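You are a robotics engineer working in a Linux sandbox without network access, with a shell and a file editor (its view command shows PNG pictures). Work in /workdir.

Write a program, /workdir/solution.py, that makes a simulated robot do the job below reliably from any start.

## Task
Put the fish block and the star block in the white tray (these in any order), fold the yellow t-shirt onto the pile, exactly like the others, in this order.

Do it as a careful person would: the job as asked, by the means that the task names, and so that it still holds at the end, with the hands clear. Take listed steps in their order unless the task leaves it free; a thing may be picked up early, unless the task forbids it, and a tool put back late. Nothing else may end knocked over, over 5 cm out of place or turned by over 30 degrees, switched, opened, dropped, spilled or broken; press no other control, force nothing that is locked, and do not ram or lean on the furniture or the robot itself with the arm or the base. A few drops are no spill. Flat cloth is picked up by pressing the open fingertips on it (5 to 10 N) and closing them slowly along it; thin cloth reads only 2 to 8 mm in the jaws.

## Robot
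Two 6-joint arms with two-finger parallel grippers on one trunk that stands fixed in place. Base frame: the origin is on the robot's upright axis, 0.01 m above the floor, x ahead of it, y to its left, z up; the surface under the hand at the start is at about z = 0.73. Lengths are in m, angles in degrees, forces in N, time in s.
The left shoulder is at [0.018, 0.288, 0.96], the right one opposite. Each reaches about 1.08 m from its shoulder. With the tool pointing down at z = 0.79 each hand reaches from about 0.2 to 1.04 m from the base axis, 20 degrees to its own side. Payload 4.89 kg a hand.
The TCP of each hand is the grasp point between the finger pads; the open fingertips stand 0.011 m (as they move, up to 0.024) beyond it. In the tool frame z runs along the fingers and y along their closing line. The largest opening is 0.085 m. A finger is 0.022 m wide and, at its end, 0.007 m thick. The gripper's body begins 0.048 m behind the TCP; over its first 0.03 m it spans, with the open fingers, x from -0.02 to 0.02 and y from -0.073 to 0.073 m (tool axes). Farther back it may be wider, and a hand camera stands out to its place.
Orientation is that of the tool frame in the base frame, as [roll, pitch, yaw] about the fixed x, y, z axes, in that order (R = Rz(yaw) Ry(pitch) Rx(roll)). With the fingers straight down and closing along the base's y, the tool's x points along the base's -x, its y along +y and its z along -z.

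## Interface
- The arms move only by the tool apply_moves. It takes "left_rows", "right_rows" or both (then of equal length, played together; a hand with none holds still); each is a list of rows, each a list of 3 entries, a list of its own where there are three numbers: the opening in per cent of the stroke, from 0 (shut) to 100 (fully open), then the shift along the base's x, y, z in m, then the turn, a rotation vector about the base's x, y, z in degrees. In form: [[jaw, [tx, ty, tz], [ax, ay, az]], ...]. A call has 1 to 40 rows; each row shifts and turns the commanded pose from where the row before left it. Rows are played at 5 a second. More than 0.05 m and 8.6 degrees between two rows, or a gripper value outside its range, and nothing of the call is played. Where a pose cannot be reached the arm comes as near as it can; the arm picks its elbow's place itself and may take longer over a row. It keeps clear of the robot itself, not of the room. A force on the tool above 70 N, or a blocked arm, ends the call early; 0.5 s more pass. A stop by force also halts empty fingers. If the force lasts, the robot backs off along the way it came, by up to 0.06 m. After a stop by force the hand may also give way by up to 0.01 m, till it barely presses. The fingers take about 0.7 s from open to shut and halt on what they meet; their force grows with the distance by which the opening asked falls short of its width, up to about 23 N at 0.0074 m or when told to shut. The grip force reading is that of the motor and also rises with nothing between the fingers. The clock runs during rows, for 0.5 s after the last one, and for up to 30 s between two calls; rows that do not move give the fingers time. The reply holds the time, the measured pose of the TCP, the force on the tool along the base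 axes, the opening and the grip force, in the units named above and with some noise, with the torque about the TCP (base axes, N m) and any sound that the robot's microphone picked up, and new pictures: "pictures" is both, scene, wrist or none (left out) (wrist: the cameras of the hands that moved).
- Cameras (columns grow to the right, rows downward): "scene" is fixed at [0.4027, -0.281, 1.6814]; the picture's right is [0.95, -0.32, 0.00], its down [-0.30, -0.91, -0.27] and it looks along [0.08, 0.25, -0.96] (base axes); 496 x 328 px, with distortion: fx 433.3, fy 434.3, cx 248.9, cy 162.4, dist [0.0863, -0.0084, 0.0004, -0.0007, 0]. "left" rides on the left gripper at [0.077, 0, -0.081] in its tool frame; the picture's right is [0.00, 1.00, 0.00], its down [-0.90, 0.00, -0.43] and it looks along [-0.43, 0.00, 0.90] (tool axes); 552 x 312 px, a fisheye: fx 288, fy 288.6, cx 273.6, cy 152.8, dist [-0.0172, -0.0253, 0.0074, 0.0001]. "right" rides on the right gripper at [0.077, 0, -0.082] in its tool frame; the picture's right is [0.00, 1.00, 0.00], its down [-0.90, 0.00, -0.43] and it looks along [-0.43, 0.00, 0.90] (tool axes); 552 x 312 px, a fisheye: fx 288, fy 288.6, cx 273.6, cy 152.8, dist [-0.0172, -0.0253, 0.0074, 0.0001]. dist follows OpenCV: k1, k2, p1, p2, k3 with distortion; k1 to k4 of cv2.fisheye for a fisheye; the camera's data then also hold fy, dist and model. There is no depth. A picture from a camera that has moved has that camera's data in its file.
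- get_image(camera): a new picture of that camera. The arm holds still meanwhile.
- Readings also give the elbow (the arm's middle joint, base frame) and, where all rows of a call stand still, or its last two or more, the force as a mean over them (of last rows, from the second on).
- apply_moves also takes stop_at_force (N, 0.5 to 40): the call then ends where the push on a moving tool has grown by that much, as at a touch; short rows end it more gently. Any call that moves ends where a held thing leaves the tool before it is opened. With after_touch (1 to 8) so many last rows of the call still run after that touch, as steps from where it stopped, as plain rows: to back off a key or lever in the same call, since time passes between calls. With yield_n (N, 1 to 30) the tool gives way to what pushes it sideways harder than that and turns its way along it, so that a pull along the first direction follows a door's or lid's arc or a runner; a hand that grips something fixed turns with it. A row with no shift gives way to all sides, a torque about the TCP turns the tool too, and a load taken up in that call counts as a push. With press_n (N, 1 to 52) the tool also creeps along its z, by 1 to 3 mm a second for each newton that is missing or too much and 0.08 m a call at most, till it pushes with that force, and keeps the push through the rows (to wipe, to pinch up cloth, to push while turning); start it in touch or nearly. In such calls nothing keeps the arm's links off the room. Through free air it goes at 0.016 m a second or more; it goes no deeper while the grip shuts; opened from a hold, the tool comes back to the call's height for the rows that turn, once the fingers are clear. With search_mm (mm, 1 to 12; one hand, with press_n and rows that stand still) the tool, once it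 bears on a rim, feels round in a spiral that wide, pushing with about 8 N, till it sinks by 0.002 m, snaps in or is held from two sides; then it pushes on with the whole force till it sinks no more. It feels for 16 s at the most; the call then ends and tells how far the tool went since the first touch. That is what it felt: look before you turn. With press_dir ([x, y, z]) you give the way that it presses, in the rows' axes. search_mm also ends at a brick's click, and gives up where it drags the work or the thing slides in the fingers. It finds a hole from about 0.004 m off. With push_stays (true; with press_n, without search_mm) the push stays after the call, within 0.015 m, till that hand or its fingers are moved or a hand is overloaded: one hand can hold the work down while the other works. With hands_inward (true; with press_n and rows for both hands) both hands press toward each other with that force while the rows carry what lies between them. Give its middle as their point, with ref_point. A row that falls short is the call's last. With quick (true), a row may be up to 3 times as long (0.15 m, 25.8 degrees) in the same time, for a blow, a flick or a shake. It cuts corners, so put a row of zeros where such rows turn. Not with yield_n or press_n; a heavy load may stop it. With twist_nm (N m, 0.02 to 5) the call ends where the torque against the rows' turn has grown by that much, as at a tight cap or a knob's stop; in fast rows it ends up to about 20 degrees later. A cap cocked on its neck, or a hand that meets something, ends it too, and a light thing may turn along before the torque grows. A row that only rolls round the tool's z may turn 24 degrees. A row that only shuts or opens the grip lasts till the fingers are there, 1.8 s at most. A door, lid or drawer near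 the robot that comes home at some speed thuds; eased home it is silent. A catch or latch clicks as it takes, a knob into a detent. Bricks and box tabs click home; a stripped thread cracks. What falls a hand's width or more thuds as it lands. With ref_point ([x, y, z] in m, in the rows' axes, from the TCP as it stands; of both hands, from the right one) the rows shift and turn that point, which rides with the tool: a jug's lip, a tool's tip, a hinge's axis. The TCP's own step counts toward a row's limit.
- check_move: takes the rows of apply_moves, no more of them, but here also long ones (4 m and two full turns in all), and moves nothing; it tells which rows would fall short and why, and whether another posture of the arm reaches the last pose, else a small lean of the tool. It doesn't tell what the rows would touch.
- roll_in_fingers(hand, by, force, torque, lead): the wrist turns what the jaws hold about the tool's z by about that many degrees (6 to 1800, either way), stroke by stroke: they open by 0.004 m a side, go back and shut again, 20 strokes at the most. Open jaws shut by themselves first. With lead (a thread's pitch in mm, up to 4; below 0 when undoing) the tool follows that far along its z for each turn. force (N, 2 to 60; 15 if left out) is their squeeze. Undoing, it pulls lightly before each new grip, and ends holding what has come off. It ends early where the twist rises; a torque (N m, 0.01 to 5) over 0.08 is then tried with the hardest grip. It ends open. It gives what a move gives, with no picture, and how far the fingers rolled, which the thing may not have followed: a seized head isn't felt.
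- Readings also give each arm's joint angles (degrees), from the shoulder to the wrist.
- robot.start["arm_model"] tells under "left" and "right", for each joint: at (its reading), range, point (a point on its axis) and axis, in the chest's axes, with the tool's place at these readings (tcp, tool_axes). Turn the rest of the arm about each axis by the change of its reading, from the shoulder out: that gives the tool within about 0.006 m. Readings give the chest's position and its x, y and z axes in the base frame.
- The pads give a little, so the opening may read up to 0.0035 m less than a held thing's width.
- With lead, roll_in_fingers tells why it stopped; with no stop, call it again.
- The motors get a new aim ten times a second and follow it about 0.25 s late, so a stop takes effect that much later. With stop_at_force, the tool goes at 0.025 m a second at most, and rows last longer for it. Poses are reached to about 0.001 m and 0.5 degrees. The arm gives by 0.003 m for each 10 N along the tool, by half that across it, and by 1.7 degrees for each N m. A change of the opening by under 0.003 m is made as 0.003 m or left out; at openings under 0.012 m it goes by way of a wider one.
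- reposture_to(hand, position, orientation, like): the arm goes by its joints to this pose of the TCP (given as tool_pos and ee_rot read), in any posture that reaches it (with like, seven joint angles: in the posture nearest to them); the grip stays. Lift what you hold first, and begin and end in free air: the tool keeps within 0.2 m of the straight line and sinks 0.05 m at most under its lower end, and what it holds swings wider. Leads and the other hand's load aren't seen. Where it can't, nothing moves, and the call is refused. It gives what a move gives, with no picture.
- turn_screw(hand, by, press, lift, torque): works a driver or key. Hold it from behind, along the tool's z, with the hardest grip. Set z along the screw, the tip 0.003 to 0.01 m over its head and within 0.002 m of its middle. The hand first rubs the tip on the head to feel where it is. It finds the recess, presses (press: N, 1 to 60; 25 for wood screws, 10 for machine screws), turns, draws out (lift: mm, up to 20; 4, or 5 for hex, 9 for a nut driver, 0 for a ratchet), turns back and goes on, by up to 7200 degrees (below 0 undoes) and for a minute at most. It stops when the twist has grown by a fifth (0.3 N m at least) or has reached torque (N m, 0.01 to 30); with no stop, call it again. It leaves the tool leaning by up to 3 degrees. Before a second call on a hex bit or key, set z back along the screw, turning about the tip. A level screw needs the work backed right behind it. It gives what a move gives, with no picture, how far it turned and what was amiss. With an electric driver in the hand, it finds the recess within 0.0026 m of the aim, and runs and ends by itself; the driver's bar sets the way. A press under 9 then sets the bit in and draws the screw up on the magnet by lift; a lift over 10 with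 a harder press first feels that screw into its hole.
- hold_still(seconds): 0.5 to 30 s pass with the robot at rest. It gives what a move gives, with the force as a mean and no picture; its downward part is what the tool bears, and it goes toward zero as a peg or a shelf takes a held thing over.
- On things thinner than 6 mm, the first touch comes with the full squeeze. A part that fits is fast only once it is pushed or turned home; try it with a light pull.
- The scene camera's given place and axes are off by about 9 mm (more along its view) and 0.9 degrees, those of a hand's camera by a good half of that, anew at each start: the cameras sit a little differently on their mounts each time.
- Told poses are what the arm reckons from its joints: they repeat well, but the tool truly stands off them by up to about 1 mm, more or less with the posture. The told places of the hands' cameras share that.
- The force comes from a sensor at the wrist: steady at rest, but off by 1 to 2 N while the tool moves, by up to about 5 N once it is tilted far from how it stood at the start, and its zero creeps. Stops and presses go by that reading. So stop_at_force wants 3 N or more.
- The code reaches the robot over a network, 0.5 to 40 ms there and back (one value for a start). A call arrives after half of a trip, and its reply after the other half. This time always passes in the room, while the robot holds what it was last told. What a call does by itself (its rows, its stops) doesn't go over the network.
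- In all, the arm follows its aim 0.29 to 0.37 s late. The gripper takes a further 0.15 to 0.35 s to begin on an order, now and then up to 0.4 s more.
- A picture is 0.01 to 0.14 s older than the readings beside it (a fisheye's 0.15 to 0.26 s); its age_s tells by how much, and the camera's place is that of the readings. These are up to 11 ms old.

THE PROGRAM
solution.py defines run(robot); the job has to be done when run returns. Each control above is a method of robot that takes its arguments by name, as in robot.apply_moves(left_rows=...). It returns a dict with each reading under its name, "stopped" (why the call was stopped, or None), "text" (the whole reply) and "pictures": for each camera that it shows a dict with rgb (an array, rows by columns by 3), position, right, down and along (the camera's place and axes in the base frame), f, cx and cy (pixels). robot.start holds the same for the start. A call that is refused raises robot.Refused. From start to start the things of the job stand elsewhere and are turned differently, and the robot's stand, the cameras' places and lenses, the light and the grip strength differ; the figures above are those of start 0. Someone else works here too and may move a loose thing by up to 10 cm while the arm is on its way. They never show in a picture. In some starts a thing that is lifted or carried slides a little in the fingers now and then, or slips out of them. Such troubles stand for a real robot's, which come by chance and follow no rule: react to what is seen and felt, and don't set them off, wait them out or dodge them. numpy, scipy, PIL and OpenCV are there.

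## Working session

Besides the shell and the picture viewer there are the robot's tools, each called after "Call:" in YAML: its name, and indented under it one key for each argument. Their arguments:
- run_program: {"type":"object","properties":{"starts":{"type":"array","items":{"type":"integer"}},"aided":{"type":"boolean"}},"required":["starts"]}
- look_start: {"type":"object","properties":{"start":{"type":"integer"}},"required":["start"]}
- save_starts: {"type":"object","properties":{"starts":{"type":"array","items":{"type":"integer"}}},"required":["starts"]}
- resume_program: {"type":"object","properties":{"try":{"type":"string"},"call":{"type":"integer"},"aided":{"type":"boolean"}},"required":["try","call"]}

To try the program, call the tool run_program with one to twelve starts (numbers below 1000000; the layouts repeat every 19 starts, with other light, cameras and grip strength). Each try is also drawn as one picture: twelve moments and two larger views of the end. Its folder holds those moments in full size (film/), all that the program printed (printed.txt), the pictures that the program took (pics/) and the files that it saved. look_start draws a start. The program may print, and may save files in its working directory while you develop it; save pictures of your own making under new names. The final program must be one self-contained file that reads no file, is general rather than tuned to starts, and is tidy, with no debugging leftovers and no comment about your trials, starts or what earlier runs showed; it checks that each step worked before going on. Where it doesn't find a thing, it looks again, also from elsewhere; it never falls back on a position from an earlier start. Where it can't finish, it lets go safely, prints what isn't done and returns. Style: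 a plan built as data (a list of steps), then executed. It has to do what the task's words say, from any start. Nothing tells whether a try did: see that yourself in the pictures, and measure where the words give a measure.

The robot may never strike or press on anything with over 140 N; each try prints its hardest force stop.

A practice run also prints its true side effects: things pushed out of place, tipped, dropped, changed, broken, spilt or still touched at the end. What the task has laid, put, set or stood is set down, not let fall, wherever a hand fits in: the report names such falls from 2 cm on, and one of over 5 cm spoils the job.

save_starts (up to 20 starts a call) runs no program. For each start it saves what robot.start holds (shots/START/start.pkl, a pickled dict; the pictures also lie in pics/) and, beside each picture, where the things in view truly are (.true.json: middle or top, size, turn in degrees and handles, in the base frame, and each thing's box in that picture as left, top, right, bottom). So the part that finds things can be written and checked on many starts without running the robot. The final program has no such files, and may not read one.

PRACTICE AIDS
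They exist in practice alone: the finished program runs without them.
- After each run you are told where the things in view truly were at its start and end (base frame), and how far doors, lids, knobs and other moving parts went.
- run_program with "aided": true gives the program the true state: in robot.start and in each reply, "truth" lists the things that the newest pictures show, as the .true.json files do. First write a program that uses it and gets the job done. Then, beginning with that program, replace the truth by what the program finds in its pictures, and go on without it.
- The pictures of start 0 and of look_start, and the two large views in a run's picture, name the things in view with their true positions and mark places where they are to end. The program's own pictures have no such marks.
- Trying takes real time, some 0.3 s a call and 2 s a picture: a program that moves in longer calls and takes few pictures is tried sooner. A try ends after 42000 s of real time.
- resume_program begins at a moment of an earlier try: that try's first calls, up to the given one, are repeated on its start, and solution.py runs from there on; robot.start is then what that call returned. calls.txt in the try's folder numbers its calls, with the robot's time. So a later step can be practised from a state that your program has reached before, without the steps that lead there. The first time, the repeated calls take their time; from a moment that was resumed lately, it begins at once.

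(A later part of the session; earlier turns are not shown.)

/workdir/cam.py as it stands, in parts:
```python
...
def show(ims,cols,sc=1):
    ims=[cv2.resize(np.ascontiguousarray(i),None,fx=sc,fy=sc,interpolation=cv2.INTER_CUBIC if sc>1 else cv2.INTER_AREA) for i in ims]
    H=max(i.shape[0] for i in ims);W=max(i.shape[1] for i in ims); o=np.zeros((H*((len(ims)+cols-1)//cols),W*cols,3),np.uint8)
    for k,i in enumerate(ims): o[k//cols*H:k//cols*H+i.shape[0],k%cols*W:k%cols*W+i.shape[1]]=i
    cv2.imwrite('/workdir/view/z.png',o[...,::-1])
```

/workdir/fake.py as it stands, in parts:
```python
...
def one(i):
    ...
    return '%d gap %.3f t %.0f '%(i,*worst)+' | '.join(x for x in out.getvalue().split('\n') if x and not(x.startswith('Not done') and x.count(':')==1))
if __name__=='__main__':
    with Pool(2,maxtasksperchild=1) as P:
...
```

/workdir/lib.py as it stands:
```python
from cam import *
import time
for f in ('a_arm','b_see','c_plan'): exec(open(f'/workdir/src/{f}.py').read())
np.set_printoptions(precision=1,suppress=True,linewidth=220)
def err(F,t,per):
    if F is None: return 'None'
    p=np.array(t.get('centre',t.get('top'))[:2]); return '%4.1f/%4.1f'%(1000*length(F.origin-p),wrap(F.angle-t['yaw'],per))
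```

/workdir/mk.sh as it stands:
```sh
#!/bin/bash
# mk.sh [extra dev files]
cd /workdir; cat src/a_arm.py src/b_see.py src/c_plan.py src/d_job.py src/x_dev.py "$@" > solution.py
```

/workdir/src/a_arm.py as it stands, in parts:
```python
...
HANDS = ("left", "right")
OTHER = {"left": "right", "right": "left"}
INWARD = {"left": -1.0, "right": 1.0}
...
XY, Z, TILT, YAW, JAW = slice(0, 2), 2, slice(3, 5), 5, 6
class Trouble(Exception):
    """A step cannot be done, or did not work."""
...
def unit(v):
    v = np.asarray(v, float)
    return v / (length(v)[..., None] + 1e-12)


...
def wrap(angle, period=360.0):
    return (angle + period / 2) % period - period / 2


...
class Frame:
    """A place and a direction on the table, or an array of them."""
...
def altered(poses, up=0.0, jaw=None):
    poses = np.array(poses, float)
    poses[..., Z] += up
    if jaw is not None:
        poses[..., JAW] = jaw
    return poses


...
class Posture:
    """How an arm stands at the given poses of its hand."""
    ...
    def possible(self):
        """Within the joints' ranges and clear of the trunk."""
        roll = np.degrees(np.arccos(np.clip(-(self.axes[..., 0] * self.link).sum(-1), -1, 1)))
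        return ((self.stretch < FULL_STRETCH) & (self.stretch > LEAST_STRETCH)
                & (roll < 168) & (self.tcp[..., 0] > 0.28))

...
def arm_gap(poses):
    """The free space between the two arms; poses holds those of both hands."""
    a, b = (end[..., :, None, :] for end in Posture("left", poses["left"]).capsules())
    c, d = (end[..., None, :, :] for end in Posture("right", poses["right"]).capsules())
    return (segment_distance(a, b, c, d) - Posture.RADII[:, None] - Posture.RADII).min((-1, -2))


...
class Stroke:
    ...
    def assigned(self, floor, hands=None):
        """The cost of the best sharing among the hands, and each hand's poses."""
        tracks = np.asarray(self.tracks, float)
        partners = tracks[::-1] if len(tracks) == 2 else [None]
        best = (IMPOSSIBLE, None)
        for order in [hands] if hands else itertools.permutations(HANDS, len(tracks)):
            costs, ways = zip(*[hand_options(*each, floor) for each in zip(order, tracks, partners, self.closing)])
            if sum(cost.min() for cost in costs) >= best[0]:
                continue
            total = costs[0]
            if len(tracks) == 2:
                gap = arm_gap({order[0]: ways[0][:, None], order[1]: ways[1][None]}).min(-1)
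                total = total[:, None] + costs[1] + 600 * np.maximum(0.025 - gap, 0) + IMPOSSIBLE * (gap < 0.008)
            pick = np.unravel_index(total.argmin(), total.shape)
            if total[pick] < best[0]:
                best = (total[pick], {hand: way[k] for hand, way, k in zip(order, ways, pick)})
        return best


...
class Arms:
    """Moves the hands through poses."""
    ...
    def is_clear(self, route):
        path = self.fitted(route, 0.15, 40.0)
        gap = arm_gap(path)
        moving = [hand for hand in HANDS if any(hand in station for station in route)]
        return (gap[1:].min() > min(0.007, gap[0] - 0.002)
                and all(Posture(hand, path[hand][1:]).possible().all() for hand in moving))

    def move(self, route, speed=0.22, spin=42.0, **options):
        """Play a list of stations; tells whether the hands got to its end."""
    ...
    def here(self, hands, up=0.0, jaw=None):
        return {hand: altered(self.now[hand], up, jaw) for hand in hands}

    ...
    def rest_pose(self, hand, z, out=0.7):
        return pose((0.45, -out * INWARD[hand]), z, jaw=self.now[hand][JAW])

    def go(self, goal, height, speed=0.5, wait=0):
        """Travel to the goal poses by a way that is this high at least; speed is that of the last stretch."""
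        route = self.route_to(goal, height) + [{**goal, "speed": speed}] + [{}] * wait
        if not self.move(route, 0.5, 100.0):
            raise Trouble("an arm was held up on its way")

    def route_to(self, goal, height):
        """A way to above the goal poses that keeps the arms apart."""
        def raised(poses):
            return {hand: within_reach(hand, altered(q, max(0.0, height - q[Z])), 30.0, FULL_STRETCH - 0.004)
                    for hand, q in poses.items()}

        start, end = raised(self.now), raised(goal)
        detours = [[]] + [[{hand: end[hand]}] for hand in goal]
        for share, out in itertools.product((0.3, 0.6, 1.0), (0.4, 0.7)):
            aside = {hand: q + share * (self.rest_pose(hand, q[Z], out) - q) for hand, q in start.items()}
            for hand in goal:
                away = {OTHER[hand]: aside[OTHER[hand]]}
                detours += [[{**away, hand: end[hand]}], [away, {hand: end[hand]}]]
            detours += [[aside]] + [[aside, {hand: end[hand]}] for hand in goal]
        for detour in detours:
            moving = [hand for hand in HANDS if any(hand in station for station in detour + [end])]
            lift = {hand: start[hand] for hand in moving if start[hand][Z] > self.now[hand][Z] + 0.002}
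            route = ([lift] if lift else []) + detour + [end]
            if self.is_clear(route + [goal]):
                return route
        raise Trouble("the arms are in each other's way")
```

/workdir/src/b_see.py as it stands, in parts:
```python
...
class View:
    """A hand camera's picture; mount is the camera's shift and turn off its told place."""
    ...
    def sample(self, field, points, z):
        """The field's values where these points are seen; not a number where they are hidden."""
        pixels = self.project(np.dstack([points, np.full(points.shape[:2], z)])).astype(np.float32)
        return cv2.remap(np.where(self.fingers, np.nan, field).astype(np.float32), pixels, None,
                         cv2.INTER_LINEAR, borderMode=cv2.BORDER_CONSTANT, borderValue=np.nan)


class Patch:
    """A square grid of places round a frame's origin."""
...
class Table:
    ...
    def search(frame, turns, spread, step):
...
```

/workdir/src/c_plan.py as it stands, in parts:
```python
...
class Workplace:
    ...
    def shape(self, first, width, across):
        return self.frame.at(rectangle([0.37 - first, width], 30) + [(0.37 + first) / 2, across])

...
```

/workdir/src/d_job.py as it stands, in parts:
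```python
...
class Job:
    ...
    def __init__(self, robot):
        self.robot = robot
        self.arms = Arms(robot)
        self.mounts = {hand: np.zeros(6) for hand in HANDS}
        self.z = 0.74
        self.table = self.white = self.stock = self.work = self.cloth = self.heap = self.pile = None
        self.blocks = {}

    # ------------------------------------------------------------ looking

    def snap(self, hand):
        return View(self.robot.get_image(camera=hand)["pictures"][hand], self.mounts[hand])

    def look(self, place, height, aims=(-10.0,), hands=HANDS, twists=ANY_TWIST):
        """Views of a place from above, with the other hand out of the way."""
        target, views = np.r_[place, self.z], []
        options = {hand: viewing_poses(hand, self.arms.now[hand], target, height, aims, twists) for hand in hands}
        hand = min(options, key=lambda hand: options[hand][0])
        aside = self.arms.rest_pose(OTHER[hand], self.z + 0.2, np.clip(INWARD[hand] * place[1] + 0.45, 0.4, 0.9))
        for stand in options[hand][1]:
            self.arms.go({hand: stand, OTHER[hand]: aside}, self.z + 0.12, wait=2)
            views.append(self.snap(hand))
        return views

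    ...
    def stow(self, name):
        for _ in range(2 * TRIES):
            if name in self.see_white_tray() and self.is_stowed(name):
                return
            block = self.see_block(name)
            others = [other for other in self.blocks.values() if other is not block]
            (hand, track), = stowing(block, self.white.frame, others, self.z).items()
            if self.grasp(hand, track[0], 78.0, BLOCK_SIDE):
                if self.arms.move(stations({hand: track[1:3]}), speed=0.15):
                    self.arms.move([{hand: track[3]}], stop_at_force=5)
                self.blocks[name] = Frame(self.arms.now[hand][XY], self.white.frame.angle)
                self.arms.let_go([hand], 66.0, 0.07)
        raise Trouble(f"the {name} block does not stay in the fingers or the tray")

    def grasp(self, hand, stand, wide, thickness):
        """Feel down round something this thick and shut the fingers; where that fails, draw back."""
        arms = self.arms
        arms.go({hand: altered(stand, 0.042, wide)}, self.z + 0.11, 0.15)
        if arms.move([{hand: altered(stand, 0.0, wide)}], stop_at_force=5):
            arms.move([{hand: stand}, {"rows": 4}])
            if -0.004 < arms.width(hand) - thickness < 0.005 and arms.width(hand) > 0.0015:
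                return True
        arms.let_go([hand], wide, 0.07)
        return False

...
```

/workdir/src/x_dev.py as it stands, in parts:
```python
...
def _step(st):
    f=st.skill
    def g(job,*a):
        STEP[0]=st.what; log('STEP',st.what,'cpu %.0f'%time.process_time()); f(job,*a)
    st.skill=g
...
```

```bash
cd /workdir; python - <<'E'
s=open('src/d_job.py').read()
s=s.replace('''        aside = self.arms.rest_pose(OTHER[hand], self.z + 0.2, np.clip(INWARD[hand] * place[1] + 0.45, 0.4, 0.9))
        for stand in options[hand][1]:
            self.arms.go({hand: stand, OTHER[hand]: aside}, self.z + 0.12, wait=2)
''','''        for stand in options[hand][1]:
            self.arms.go({hand: stand, **self.out_of_way(hand, [place, stand[XY]])}, self.z + 0.12, wait=2)
''')
s=s.replace('''    # ------------------------------------------------------------ looking
''','''    def out_of_way(self, hand, places):
        """A pose for the other hand that leaves these places to this one."""
        out = np.clip((INWARD[hand] * np.array(places)[:, 1]).max() + 0.42, 0.4, 0.95)
        return {OTHER[hand]: self.arms.rest_pose(OTHER[hand], self.z + 0.2, out)}

    # ------------------------------------------------------------ looking
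''')
s=s.replace("self.grasp(hand, track[0],","self.grasp(hand, track,").replace("def grasp(self, hand, stand,","def grasp(self, hand, track,")
s=s.replace('''        arms = self.arms
        arms.go({hand: altered(stand, 0.042, wide)}, self.z + 0.11, 0.15)''','''        arms, stand = self.arms, track[0]
        arms.go({hand: altered(stand, 0.042, wide), **self.out_of_way(hand, track)}, self.z + 0.11, 0.15)''')
open('src/d_job.py','w').write(s)
E
./mk.sh; tail -5 /tmp/dry_start64/log.txt; grep work /tmp/dry_start{64,72}/log.txt; grep -A30 "pile near" /tmp/dry_start72/log.txt | grep -c stop_at; OMP_NUM_THREADS=1 python fake.py 0 3 6 8 11 14 16 22
```

```text
INFO pinch l w 0.004 tilt 0 r w 0.004 tilt 0
#65 t=137.1 real 0 l [0.696 0.204 0.773] F [0.0, 0.0, 0.0] w 0.004 r [0.459 0.308 0.773] F [0.0, 0.0, 0.0] w 0.004
#66 t=138.8 real 0 l [0.696 0.204 0.822] F [0.0, 0.0, 0.0] w 0.02975 r [0.459 0.308 0.822] F [0.0, 0.0, 0.0] w 0.02975
STEP slide the trays back cpu 10
STEP take the hands away cpu 10
2
0 gap 0.008 t 229 
3 gap 0.214 t 70 Not done: make room for folding: there is no room on the table where both hands can fold.
6 gap 0.203 t 98 Not done: spread the shirt: the hands cannot get at the shirt.
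8 gap 0.019 t 226 
11 gap 0.015 t 232 
14 gap 0.019 t 231 
16 gap 0.010 t 230 
22 gap 0.149 t 103 Not done: spread the shirt: the hands cannot get at the shirt.
```

```bash
cd /workdir; python - <<'E'
s=open('src/a_arm.py').read()
a=s.index('        start, end = raised(self.now), raised(goal)')
s=s[:a]+'''        def drawn_back(hand, way):
            q = start[hand].copy()
            q[XY] += way * unit(self.rest_pose(hand, 0.0, 0.5)[XY] - q[XY])
            return q

        def detours(origin):
            yield []
            yield from ([{hand: end[hand]}] for hand in goal)
            for share, out in itertools.product((0.3, 0.6, 1.0), (0.4, 0.7)):
                aside = {hand: q + share * (self.rest_pose(hand, q[Z], out) - q) for hand, q in origin.items()}
                yield [aside]
                for hand in goal:
                    yield [{OTHER[hand]: aside[OTHER[hand]]}, {hand: end[hand]}]
                    yield [aside, {hand: end[hand]}]

        start, end = raised(self.now), raised(goal)
        lift = {hand: q for hand, q in start.items() if q[Z] > self.now[hand][Z] + 0.002}
        escapes = [{hand: drawn_back(hand, way) for hand in hands}
                   for way in (0.1, 0.3) for hands in (HANDS, HANDS[:1], HANDS[1:])]
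        for escape in [{}] + escapes:
            for detour in detours({**start, **escape}):
                route = [station for station in (lift, escape, *detour, end) if station]
                if self.is_clear(route + [goal]):
                    return route
        raise Trouble("the arms are in each other's way")
'''
open('src/a_arm.py','w').write(s)
s=open('src/x_dev.py').read()
s=s.replace("    f=st.skill\n","    f=getattr(Job,st.skill.__name__)\n")
open('src/x_dev.py','w').write(s)
E
./mk.sh; OMP_NUM_THREADS=1 python fake.py 64 72; grep work /tmp/dry_start{64,72}/log.txt
```

```text
64 gap 0.013 t 139 Not done: fold the second side in: the arms are in each other's way. | Not done: slide the trays back: the arms are in each other's way. | Not done: take the hands away: the arms are in each other's way.
72 gap 0.017 t 261 
/tmp/dry_start64/log.txt:INFO work Workplace(frame=Frame(origin=array([0.8 , 0.24]), angle=np.float64(165.0)), draw=0.08)
/tmp/dry_start72/log.txt:INFO work Workplace(frame=Frame(origin=array([0.5 , 0.28]), angle=np.float64(-60.0)), draw=-0.08)
```

```bash
cd /workdir; cat > /tmp/dbg.py <<'E'
_rt=Arms.route_to
def rt(s,goal,h):
    try: return _rt(s,goal,h)
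    except Trouble:
        print(s.now,goal,h,'gap',arm_gap(s.now),arm_gap(goal),arm_gap(s.here(HANDS,.07)),[(Posture(k,q).possible(),Posture(k,q).stretch) for k,q in goal.items()]); raise SystemError
Arms.route_to=rt
E
./mk.sh /tmp/dbg.py; OMP_NUM_THREADS=1 python fake.py 64 | cut -c1-700
```

```text
64 gap 0.013 t 139 {'left': array([  0.696,   0.204,   0.799,   0.   ,   0.   , -15.   ,  35.   ]), 'right': array([  0.459,   0.308,   0.799,   0.   ,   0.   , -15.   ,  35.   ])} {'left': array([  0.64 ,   0.24 ,   1.079, -26.27 ,   8.132, -17.201, 100.   ]), 'right': array([ 0.45, -0.4 ,  0.94,  0.  ,  0.  ,  0.  , 35.  ])} 0.8599989905556987 gap 0.015717205462853143 0.45517597398613946 0.0007101404203516959 [(np.True_, np.float64(0.736452987468902)), (np.True_, np.float64(0.36209745802232685))] | 0.12, wait=2) |     ~~~~~~~~~~~~^^^^^^^^^^^^^^^^^^^^^^^^^^^^^^^^^^^^^^^^^^^^^^^^^^^^^^^^^^^^^^^^^^^^^^^^^^^^^^^^^^^ |   File "/workdir/solution.py", line 368, in go |     route = self.route_to(g
```

```bash
cd /workdir; python - <<'E'
s=open('src/a_arm.py').read()
s=s.replace('''                gap = arm_gap({order[0]: ways[0][:, None], order[1]: ways[1][None]}).min(-1)
''','''                first, second = [np.concatenate([way, altered(way[:, [0, -1]], 0.07)], 1) for way in ways]
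                gap = arm_gap({order[0]: first[:, None], order[1]: second[None]}).min(-1)
''')
s=s.replace('''        route = self.route_to(goal, height) + [{**goal, "speed": speed}] + [{}] * wait
        if not self.move(route, 0.5, 100.0):''','''        route = self.route_to(goal, height) or self.route_to(goal, height - 0.045)
        if not route:
            raise Trouble("the arms are in each other's way")
        if not self.move(route + [{**goal, "speed": speed}] + [{}] * wait, 0.5, 100.0):''')
s=s.replace('''                    return route
        raise Trouble("the arms are in each other's way")
''','''                    return route
        return None
''').replace('"""A way to above the goal poses that keeps the arms apart."""','"""A way to above the goal poses that keeps the arms apart, or None."""')
open('src/a_arm.py','w').write(s)
E
./mk.sh; OMP_NUM_THREADS=1 python fake.py 64 5 0 1
```

```text
64 gap 0.012 t 257 
5 gap 0.003 t 223 GAP 0.003 spread the shirt 6 33
0 gap 0.014 t 229 
1 gap 0.012 t 235 
```

Call:
run_program:
  starts: [0,1,2,5,8,13]
  aided: true

```text
start 0: the program ran to its end; ended at 338 s after 184 calls; force stops 0; side effects: none; picture: runs/024_start0/film.png
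truly, at the start (base frame, m): fish block middle [0.74, -0.067, 0.744], turned 130.0 degrees; white tray top [0.607, -0.126, 0.734], turned 135.0 degrees; star block middle [0.65, 0.019, 0.744], turned 164.0 degrees; yellow t-shirt middle [0.457, -0.282, 0.764], its own corners (two of the hem, then the upper outer ends) [[0.508, -0.194, 0.734], [0.437, -0.253, 0.732], [0.357, -0.274, 0.734], [0.546, -0.331, 0.731]], the middle of its top edge [0.413, -0.376, 0.741], 23% lying open; boat block middle [0.551, -0.119, 0.748], turned 135.0 degrees; print block tray middle [0.607, -0.126, 0.736], turned 135.0 degrees
truly, at the end (base frame, m): fish block middle [0.662, -0.132, 0.748], turned 135.0 degrees; white tray top [0.609, -0.126, 0.734], turned 135.0 degrees; star block middle [0.603, -0.07, 0.748], turned 136.0 degrees; yellow t-shirt middle [1.028, -0.495, 0.787], its own corners (two of the hem, then the upper outer ends) [[0.967, -0.565, 0.784], [0.932, -0.426, 0.788], [1.018, -0.442, 0.788], [0.997, -0.5, 0.786]], the middle of its top edge [0.93, -0.519, 0.777], 31% lying open; boat block middle [0.552, -0.119, 0.748], turned 135.0 degrees

start 1: the program ran to its end; ended at 372 s after 188 calls; force stops 0; side effects: none; picture: runs/024_start1/film.png
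truly, at the start (base frame, m): fish block middle [0.659, 0.144, 0.754], turned -140.0 degrees; white tray top [0.731, 0.049, 0.745], turned -144.0 degrees; star block middle [0.573, 0.113, 0.754], turned -146.0 degrees; yellow t-shirt middle [0.815, -0.163, 0.774], its own corners (two of the hem, then the upper outer ends) [[0.732, -0.103, 0.744], [0.784, -0.18, 0.742], [0.798, -0.261, 0.744], [0.872, -0.079, 0.741]], the middle of its top edge [0.904, -0.215, 0.751], 23% lying open; print block tray middle [0.731, 0.049, 0.746], turned -144.0 degrees; boat block middle [0.715, -0.006, 0.758], turned -144.0 degrees
truly, at the end (base frame, m): fish block middle [0.744, 0.106, 0.758], turned -144.0 degrees; white tray top [0.729, 0.054, 0.745], turned -145.0 degrees; star block middle [0.674, 0.057, 0.758], turned -145.0 degrees; yellow t-shirt middle [1.073, 0.488, 0.797], its own corners (two of the hem, then the upper outer ends) [[1.167, 0.496, 0.797], [1.125, 0.414, 0.799], [1.074, 0.412, 0.798], [1.095, 0.453, 0.789]], the middle of its top edge [1.165, 0.456, 0.79], 29% lying open

start 2: the program ran to its end; ended at 410 s after 223 calls; force stops 0; side effects: block tray was pushed out of place; picture: runs/024_start2/film.png
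truly, at the start (base frame, m): fish block middle [0.757, 0.219, 0.747], turned 148.0 degrees; white tray top [0.675, 0.117, 0.737], turned 146.0 degrees; star block middle [0.67, 0.276, 0.747], turned 137.0 degrees; yellow t-shirt middle [0.511, -0.034, 0.766], its own corners (two of the hem, then the upper outer ends) [[0.517, 0.068, 0.736], [0.48, -0.017, 0.734], [0.419, -0.072, 0.737], [0.612, -0.038, 0.734]], the middle of its top edge [0.514, -0.137, 0.743], 23% lying open; boat block middle [0.618, 0.114, 0.751], turned 146.0 degrees; print block tray middle [0.675, 0.117, 0.738], turned 146.0 degrees
truly, at the end (base frame, m): fish block middle [0.854, 0.343, 0.751], turned 146.0 degrees; white tray top [0.801, 0.34, 0.737], turned 146.0 degrees; star block middle [0.784, 0.392, 0.751], turned 146.0 degrees; yellow t-shirt middle [1.172, -0.016, 0.789], its own corners (two of the hem, then the upper outer ends) [[1.187, -0.095, 0.787], [1.103, -0.055, 0.788], [1.094, -0.038, 0.787], [1.177, -0.047, 0.785]], the middle of its top edge [1.145, -0.113, 0.776], 30% lying open; boat block middle [0.744, 0.337, 0.751], turned 146.0 degrees
Not done: slide the trays back: a tray does not go where it should.

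start 5: the program ran to its end; ended at 252 s after 135 calls; force stops 0; side effects: block tray was pushed out of place; picture: runs/024_start5/film.png
truly, at the start (base frame, m): fish block middle [0.512, 0.181, 0.746], turned 179.0 degrees; white tray top [0.47, 0.035, 0.736], turned -179.0 degrees; star block middle [0.383, 0.163, 0.746], turned 156.0 degrees; yellow t-shirt middle [0.469, -0.171, 0.765], its own corners (two of the hem, then the upper outer ends) [[0.438, -0.074, 0.735], [0.434, -0.166, 0.733], [0.397, -0.24, 0.736], [0.565, -0.137, 0.733]], the middle of its top edge [0.51, -0.266, 0.742], 23% lying open
truly, at the end (base frame, m): fish block middle [0.511, 0.378, 0.75], turned -178.0 degrees; white tray top [0.47, 0.343, 0.736], turned -177.0 degrees; star block middle [0.424, 0.375, 0.75], turned -177.0 degrees; yellow t-shirt middle [0.528, 0.041, 0.741], its own corners (two of the hem, then the upper outer ends) [[0.521, 0.085, 0.733], [0.436, 0.022, 0.747], [0.644, 0.241, 0.737], [0.484, -0.119, 0.743]], the middle of its top edge [0.657, 0.014, 0.733], 55% lying open; boat block middle [0.426, 0.306, 0.75], turned -177.0 degrees; print block tray middle [0.47, 0.343, 0.737], turned -177.0 degrees
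Not done: fold the shirt across: the shirt does not fold across.
Not done: slide the pile near.
Not done: lay the shirt on the pile.
Not done: slide the trays back: a tray is out of reach, or its way is not free.

start 8: the program ran to its end; ended at 330 s after 176 calls; force stops 0; side effects: none; picture: runs/024_start8/film.png
truly, at the start (base frame, m): fish block middle [0.613, 0.036, 0.745], turned -143.0 degrees; white tray top [0.646, -0.094, 0.735], turned -142.0 degrees; star block middle [0.548, -0.012, 0.745], turned -134.0 degrees; yellow t-shirt middle [0.74, -0.287, 0.765], its own corners (two of the hem, then the upper outer ends) [[0.651, -0.236, 0.734], [0.71, -0.307, 0.732], [0.732, -0.386, 0.735], [0.788, -0.198, 0.732]], the middle of its top edge [0.833, -0.33, 0.742], 23% lying open; print block tray middle [0.646, -0.094, 0.737], turned -142.0 degrees; boat block middle [0.632, -0.149, 0.749], turned -142.0 degrees
truly, at the end (base frame, m): fish block middle [0.656, -0.04, 0.749], turned -142.0 degrees; white tray top [0.642, -0.091, 0.735], turned -142.0 degrees; star block middle [0.588, -0.091, 0.749], turned -141.0 degrees; yellow t-shirt middle [0.995, 0.346, 0.789], its own corners (two of the hem, then the upper outer ends) [[1.116, 0.372, 0.779], [1.018, 0.265, 0.785], [0.975, 0.297, 0.785], [1.025, 0.375, 0.792]], the middle of its top edge [1.056, 0.271, 0.779], 29% lying open; boat block middle [0.629, -0.146, 0.749], turned -142.0 degrees

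start 13: the program ran to its end; ended at 320 s after 169 calls; force stops 0; side effects: none; picture: runs/024_start13/film.png
truly, at the start (base frame, m): fish block middle [0.683, 0.067, 0.75], turned 159.0 degrees; white tray top [0.563, -0.002, 0.74], turned 134.0 degrees; star block middle [0.607, 0.141, 0.75], turned 145.0 degrees; yellow t-shirt middle [0.42, -0.143, 0.77], its own corners (two of the hem, then the upper outer ends) [[0.462, -0.05, 0.74], [0.397, -0.116, 0.738], [0.32, -0.145, 0.74], [0.513, -0.183, 0.737]], the middle of its top edge [0.386, -0.241, 0.747], 23% lying open; boat block middle [0.506, 0.006, 0.754], turned 134.0 degrees; print block tray middle [0.563, -0.002, 0.742], turned 134.0 degrees
truly, at the end (base frame, m): fish block middle [0.618, -0.009, 0.754], turned 133.0 degrees; white tray top [0.564, -0.001, 0.74], turned 134.0 degrees; star block middle [0.558, 0.053, 0.754], turned 134.0 degrees; yellow t-shirt middle [0.992, -0.424, 0.793], its own corners (two of the hem, then the upper outer ends) [[0.956, -0.511, 0.791], [0.909, -0.422, 0.79], [0.947, -0.373, 0.79], [0.997, -0.47, 0.789]], the middle of its top edge [0.912, -0.483, 0.783], 30% lying open
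```

```bash
cd /workdir
cat > st.py <<'E'
# st.py RUN starts.. [-k regex on step] [-r res] [-c cols]: top-down stage pictures
from lib import *
import sys,re,argparse
def load(f):
    d=pickle.load(open(f,'rb')); V=[]
    for pic,pl,ax in d['views']: v=View(pic,np.zeros(6)); v.place,v.axes=pl,ax; V.append(v)
    d['V']=V; return d
def top(d,F,half,res,z,grid=True):
    p=Patch(F,half,res); im=np.full(p.points.shape[:2]+(3,),np.nan)
    for v in d['V']:
        a=np.dstack([v.sample(v.picture['rgb'][...,k],p.points,z) for k in range(3)]); im=np.where(np.isnan(im),a,im)
    im=np.nan_to_num(im).astype('u1')
    if grid: im[ndimage.binary_dilation((abs(wrap(p.local,.05))<res*.51).all(-1),np.ones((2,2)))]=(0,0,255)
    return im,p
if __name__=='__main__':
    ap=argparse.ArgumentParser(); ap.add_argument('run'); ap.add_argument('starts',nargs='*'); ap.add_argument('-k',default='flat|fold the|on the pile'); ap.add_argument('-r',type=float,default=.002); ap.add_argument('-c',type=int,default=6); ap.add_argument('-H',type=float,default=.24); A=ap.parse_args()
    ims=[]
    for s in A.starts or sorted((f.split('start')[1] for f in glob.glob(f'runs/{A.run}_start*')),key=int):
        for f in sorted(glob.glob(f'runs/{A.run}_start{s}/c*.pkl')):
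            if not re.search(A.k,pickle.load(open(f,'rb'))['step']): continue
            d=load(f); im,p=top(d,Frame((d['points'].max(0)+d['points'].min(0))/2.,d['work'][1] if d['work'] else 0.),A.H,A.r,d['z']+d['up'])
            cv2.putText(im,f"{s} {f[-7:-4]} #{d['n']}",(3,12),0,.42,(200,0,200),1); ims.append(im)
    show(ims,A.c)
E
python st.py 024 0 1 2 8 13; for s in 0 1 2 5 8 13; do echo == $s; grep -h "INFO\|ODD" runs/024_start$s/log.txt | cut -c5-130 | tr '\n' ';' | cut -c1-1300; echo; done
```

```text
== 0
["stopped in row 15 (right hand): the force on the tool changed by as much as was asked; the commanded pose now lies on the ro; z 0.7303 [0.73, 0.758];["stopped in row 1 (left hand): the force on the tool changed by as much as was asked; the commanded pose now lies on the row'; work Workplace(frame=Frame(origin=array([ 0.82, -0.16]), angle=np.float64(-165.0)), draw=-0.04); pinch r w 0.0023 tilt 15 l w 0.0052 tilt 15; flat L 0.269 A 0.083 [0.436 0.397 0.29  0.285 0.038 0.038] ang 0.7; pinch r w 0.0035 tilt 0 l w 0.0032 tilt 0; flat L 0.375 A 0.109 [0.173 0.309 0.36  0.286 0.277 0.266] ang -3.6; pinch l w 0.0041 tilt 0 r w 0.0032 tilt 0; flat L 0.371 A 0.087 [0.164 0.245 0.292 0.231 0.233 0.215] ang -3.7; pinch r w 0.0032 tilt 0 l w 0.0023 tilt 8; flat L 0.373 A 0.064 [0.159 0.165 0.165 0.171 0.186 0.182] ang -3.1; pinch r w 0.0035 tilt 24 l w 0.0032 tilt 23;["stopped in row 1 (right hand): the force on the tool changed by as much as was asked; the commanded pose now lies on the row; pinch r w 0.0075 tilt 0 l w 0.0072 tilt 0;["stopped in row 1 (right hand): the force on the tool changed by as much as was asked; the commanded pose now lies on the row;["stopped in row 1 (left hand): the force on the tool changed by as much as was asked; the commanded pose now lies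 on the row';

== 1
["stopped in row 12 (left hand): the force on the tool changed by as much as was asked; the commanded pose now lies on the row; z 0.7401 [0.74, 0.768];["stopped in row 1 (left hand): the force on the tool changed by as much as was asked; the commanded pose now lies on the row'; work Workplace(frame=Frame(origin=array([0.6 , 0.34]), angle=np.float64(-60.0)), draw=-0.08); pinch l w 0.0023 tilt 18 r w 0.0042 tilt 15; flat L 0.275 A 0.087 [0.437 0.403 0.295 0.291 0.196 0.196] ang 0.8; pinch l w 0.0023 tilt 0 r w 0.0046 tilt 1; flat L 0.380 A 0.113 [0.172 0.309 0.361 0.292 0.288 0.285] ang 4.0; pinch l w 0.0046 tilt 0 r w 0.0023 tilt 0; flat L 0.378 A 0.092 [0.168 0.256 0.304 0.232 0.236 0.234] ang -1.7; pinch l w 0.0027 tilt 0 r w 0.003 tilt 0; flat L 0.378 A 0.065 [0.162 0.177 0.174 0.172 0.175 0.176] ang 1.6; pinch l w 0.0019 tilt 26 r w 0.0034 tilt 26; pinch l w 0.0072 tilt 8 r w 0.008 tilt 8;["stopped in row 1 (right hand): the force on the tool changed by as much as was asked; the commanded pose now lies on the row;

== 2
["stopped in row 14 (right hand): the force on the tool changed by as much as was asked; the commanded pose now lies on the ro; z 0.7324 [0.733, 0.761]; work Workplace(frame=Frame(origin=array([ 0.82, -0.08]), angle=np.float64(150.0)), draw=0.0); pinch r w 0.0023 tilt 15 l w 0.0035 tilt 15; flat L 0.280 A 0.088 [0.442 0.405 0.295 0.287 0.198 0.198] ang 1.2; pinch r w 0.0031 tilt 1 l w 0.0027 tilt 0; flat L 0.380 A 0.113 [0.166 0.311 0.357 0.293 0.289 0.278] ang 2.6; pinch r w 0.0039 tilt 7 l w 0.0023 tilt 0; flat L 0.380 A 0.091 [0.163 0.247 0.278 0.236 0.233 0.232] ang 2.0; pinch r w 0.0043 tilt 1 l w 0.0031 tilt 1; flat L 0.381 A 0.066 [0.158 0.174 0.17  0.172 0.179 0.183] ang 2.1; pinch r w 0.0027 tilt 26 l w 0.0039 tilt 9;["stopped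 in row 1 (right hand): the force on the tool changed by as much as was asked; the commanded pose now lies on the row; pinch r w 0.0059 tilt 0 l w 0.007 tilt 0;

== 5
["stopped in row 14 (left hand): the force on the tool changed by as much as was asked; the commanded pose now lies on the row; z 0.731 [0.732, 0.76]; work Workplace(frame=Frame(origin=array([0.74, 0.04]), angle=np.float64(-165.0)), draw=0.0); pinch r w 0.0024 tilt 14 l w 0.0027 tilt 23;['left hand out of reach, approached as far as the arm can: row 6 (row 6: the arm would meet the other arm; short by 0.018 m a; flat L 0.330 A 0.074 [0.061 0.199 0.192 0.292 0.22  0.041] ang 33.4; pinch r w 0.0032 tilt 1 l w 0.004 tilt 1; flat L 0.380 A 0.072 [0.058 0.124 0.172 0.287 0.296 0.053] ang 14.5; pinch l w 0.004 tilt 0 r w 0.0036 tilt 0; flat L 0.360 A 0.062 [0.057 0.123 0.181 0.224 0.237 0.05 ] ang 30.0; pinch l w 0.0024 tilt 1 r w 0.0027 tilt 0; flat L 0.364 A 0.064 [0.058 0.129 0.181 0.24  0.231 0.058] ang 28.8; pinch r w 0.0 tilt 22 l w 0.0 tilt 29; flat L 0.366 A 0.064 [0.067 0.128 0.183 0.24  0.233 0.059] ang 29.7; pinch r w 0.0 tilt 23 l w 0.0 tilt 29; flat L 0.368 A 0.065 [0.069 0.132 0.184 0.239 0.233 0.058] ang 31.1; pinch r w 0.0 tilt 22 l w 0.0 tilt 29; flat L 0.370 A 0.065 [0.067 0.127 0.182 0.237 0.233 0.059] ang 31.1; pinch r w 0.0 tilt 21 l w 0.0 tilt 29; flat L 0.374 A 0.065 [0.066 0.129 0.181 0.235 0.236 0.059] ang 33.3;

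== 8
["stopped in row 14 (left hand): the force on the tool changed by as much as was asked; the commanded pose now lies on the row; z 0.7311 [0.731, 0.759]; work Workplace(frame=Frame(origin=array([0.48, 0.2 ]), angle=np.float64(-45.0)), draw=0.0); pinch l w 0.0025 tilt 18 r w 0.0029 tilt 15; flat L 0.269 A 0.084 [0.439 0.401 0.294 0.292 0.008 0.008] ang 1.5; pinch l w 0.0036 tilt 0 r w 0.0032 tilt 1; flat L 0.368 A 0.109 [0.168 0.311 0.356 0.291 0.29  0.287] ang -3.7; pinch l w 0.0036 tilt 1 r w 0.0036 tilt 0; flat L 0.372 A 0.084 [0.151 0.23  0.261 0.225 0.219 0.216] ang -3.3; pinch l w 0.0036 tilt 0 r w 0.0025 tilt 0; flat L 0.374 A 0.062 [0.149 0.167 0.167 0.17  0.169 0.186] ang -2.9; pinch l w 0.0021 tilt 26 r w 0.0044 tilt 26;["stopped in row 1 (left hand): the force on the tool changed by as much as was asked; the commanded pose now lies on the row'; pinch l w 0.0068 tilt 0 r w 0.0065 tilt 8;["stopped in row 1 (left hand): the force on the tool changed by as much as was asked; the commanded pose now lies on the row';["stopped in row 1 (right hand): the force on the tool changed by as much as was asked; the commanded pose now lies on the row;

== 13
["stopped in row 13 (right hand): the force on the tool changed by as much as was asked; the commanded pose now lies on the ro; z 0.7362 [0.736, 0.764]; work Workplace(frame=Frame(origin=array([ 0.82, -0.04]), angle=np.float64(-165.0)), draw=0.0); pinch r w 0.0024 tilt 15 l w 0.0036 tilt 15; flat L 0.272 A 0.084 [0.441 0.399 0.293 0.289 0.094 0.094] ang 0.7; pinch r w 0.0032 tilt 0 l w 0.0044 tilt 0; flat L 0.371 A 0.108 [0.174 0.311 0.357 0.287 0.281 0.265] ang -2.1; pinch l w 0.004 tilt 0 r w 0.004 tilt 1; flat L 0.371 A 0.087 [0.169 0.243 0.272 0.231 0.228 0.219] ang -2.9; pinch r w 0.0032 tilt 0 l w 0.0032 tilt 1;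 flat L 0.375 A 0.062 [0.159 0.165 0.166 0.166 0.171 0.17 ] ang -3.4; pinch r w 0.004 tilt 19 l w 0.004 tilt 26; pinch r w 0.0068 tilt 0 l w 0.0076 tilt 0;["stopped in row 1 (right hand): the force on the tool changed by as much as was asked; the commanded pose now lies on the row;["stopped in row 1 (left hand): the force on the tool changed by as much as was asked; the commanded pose now lies on the row';
```

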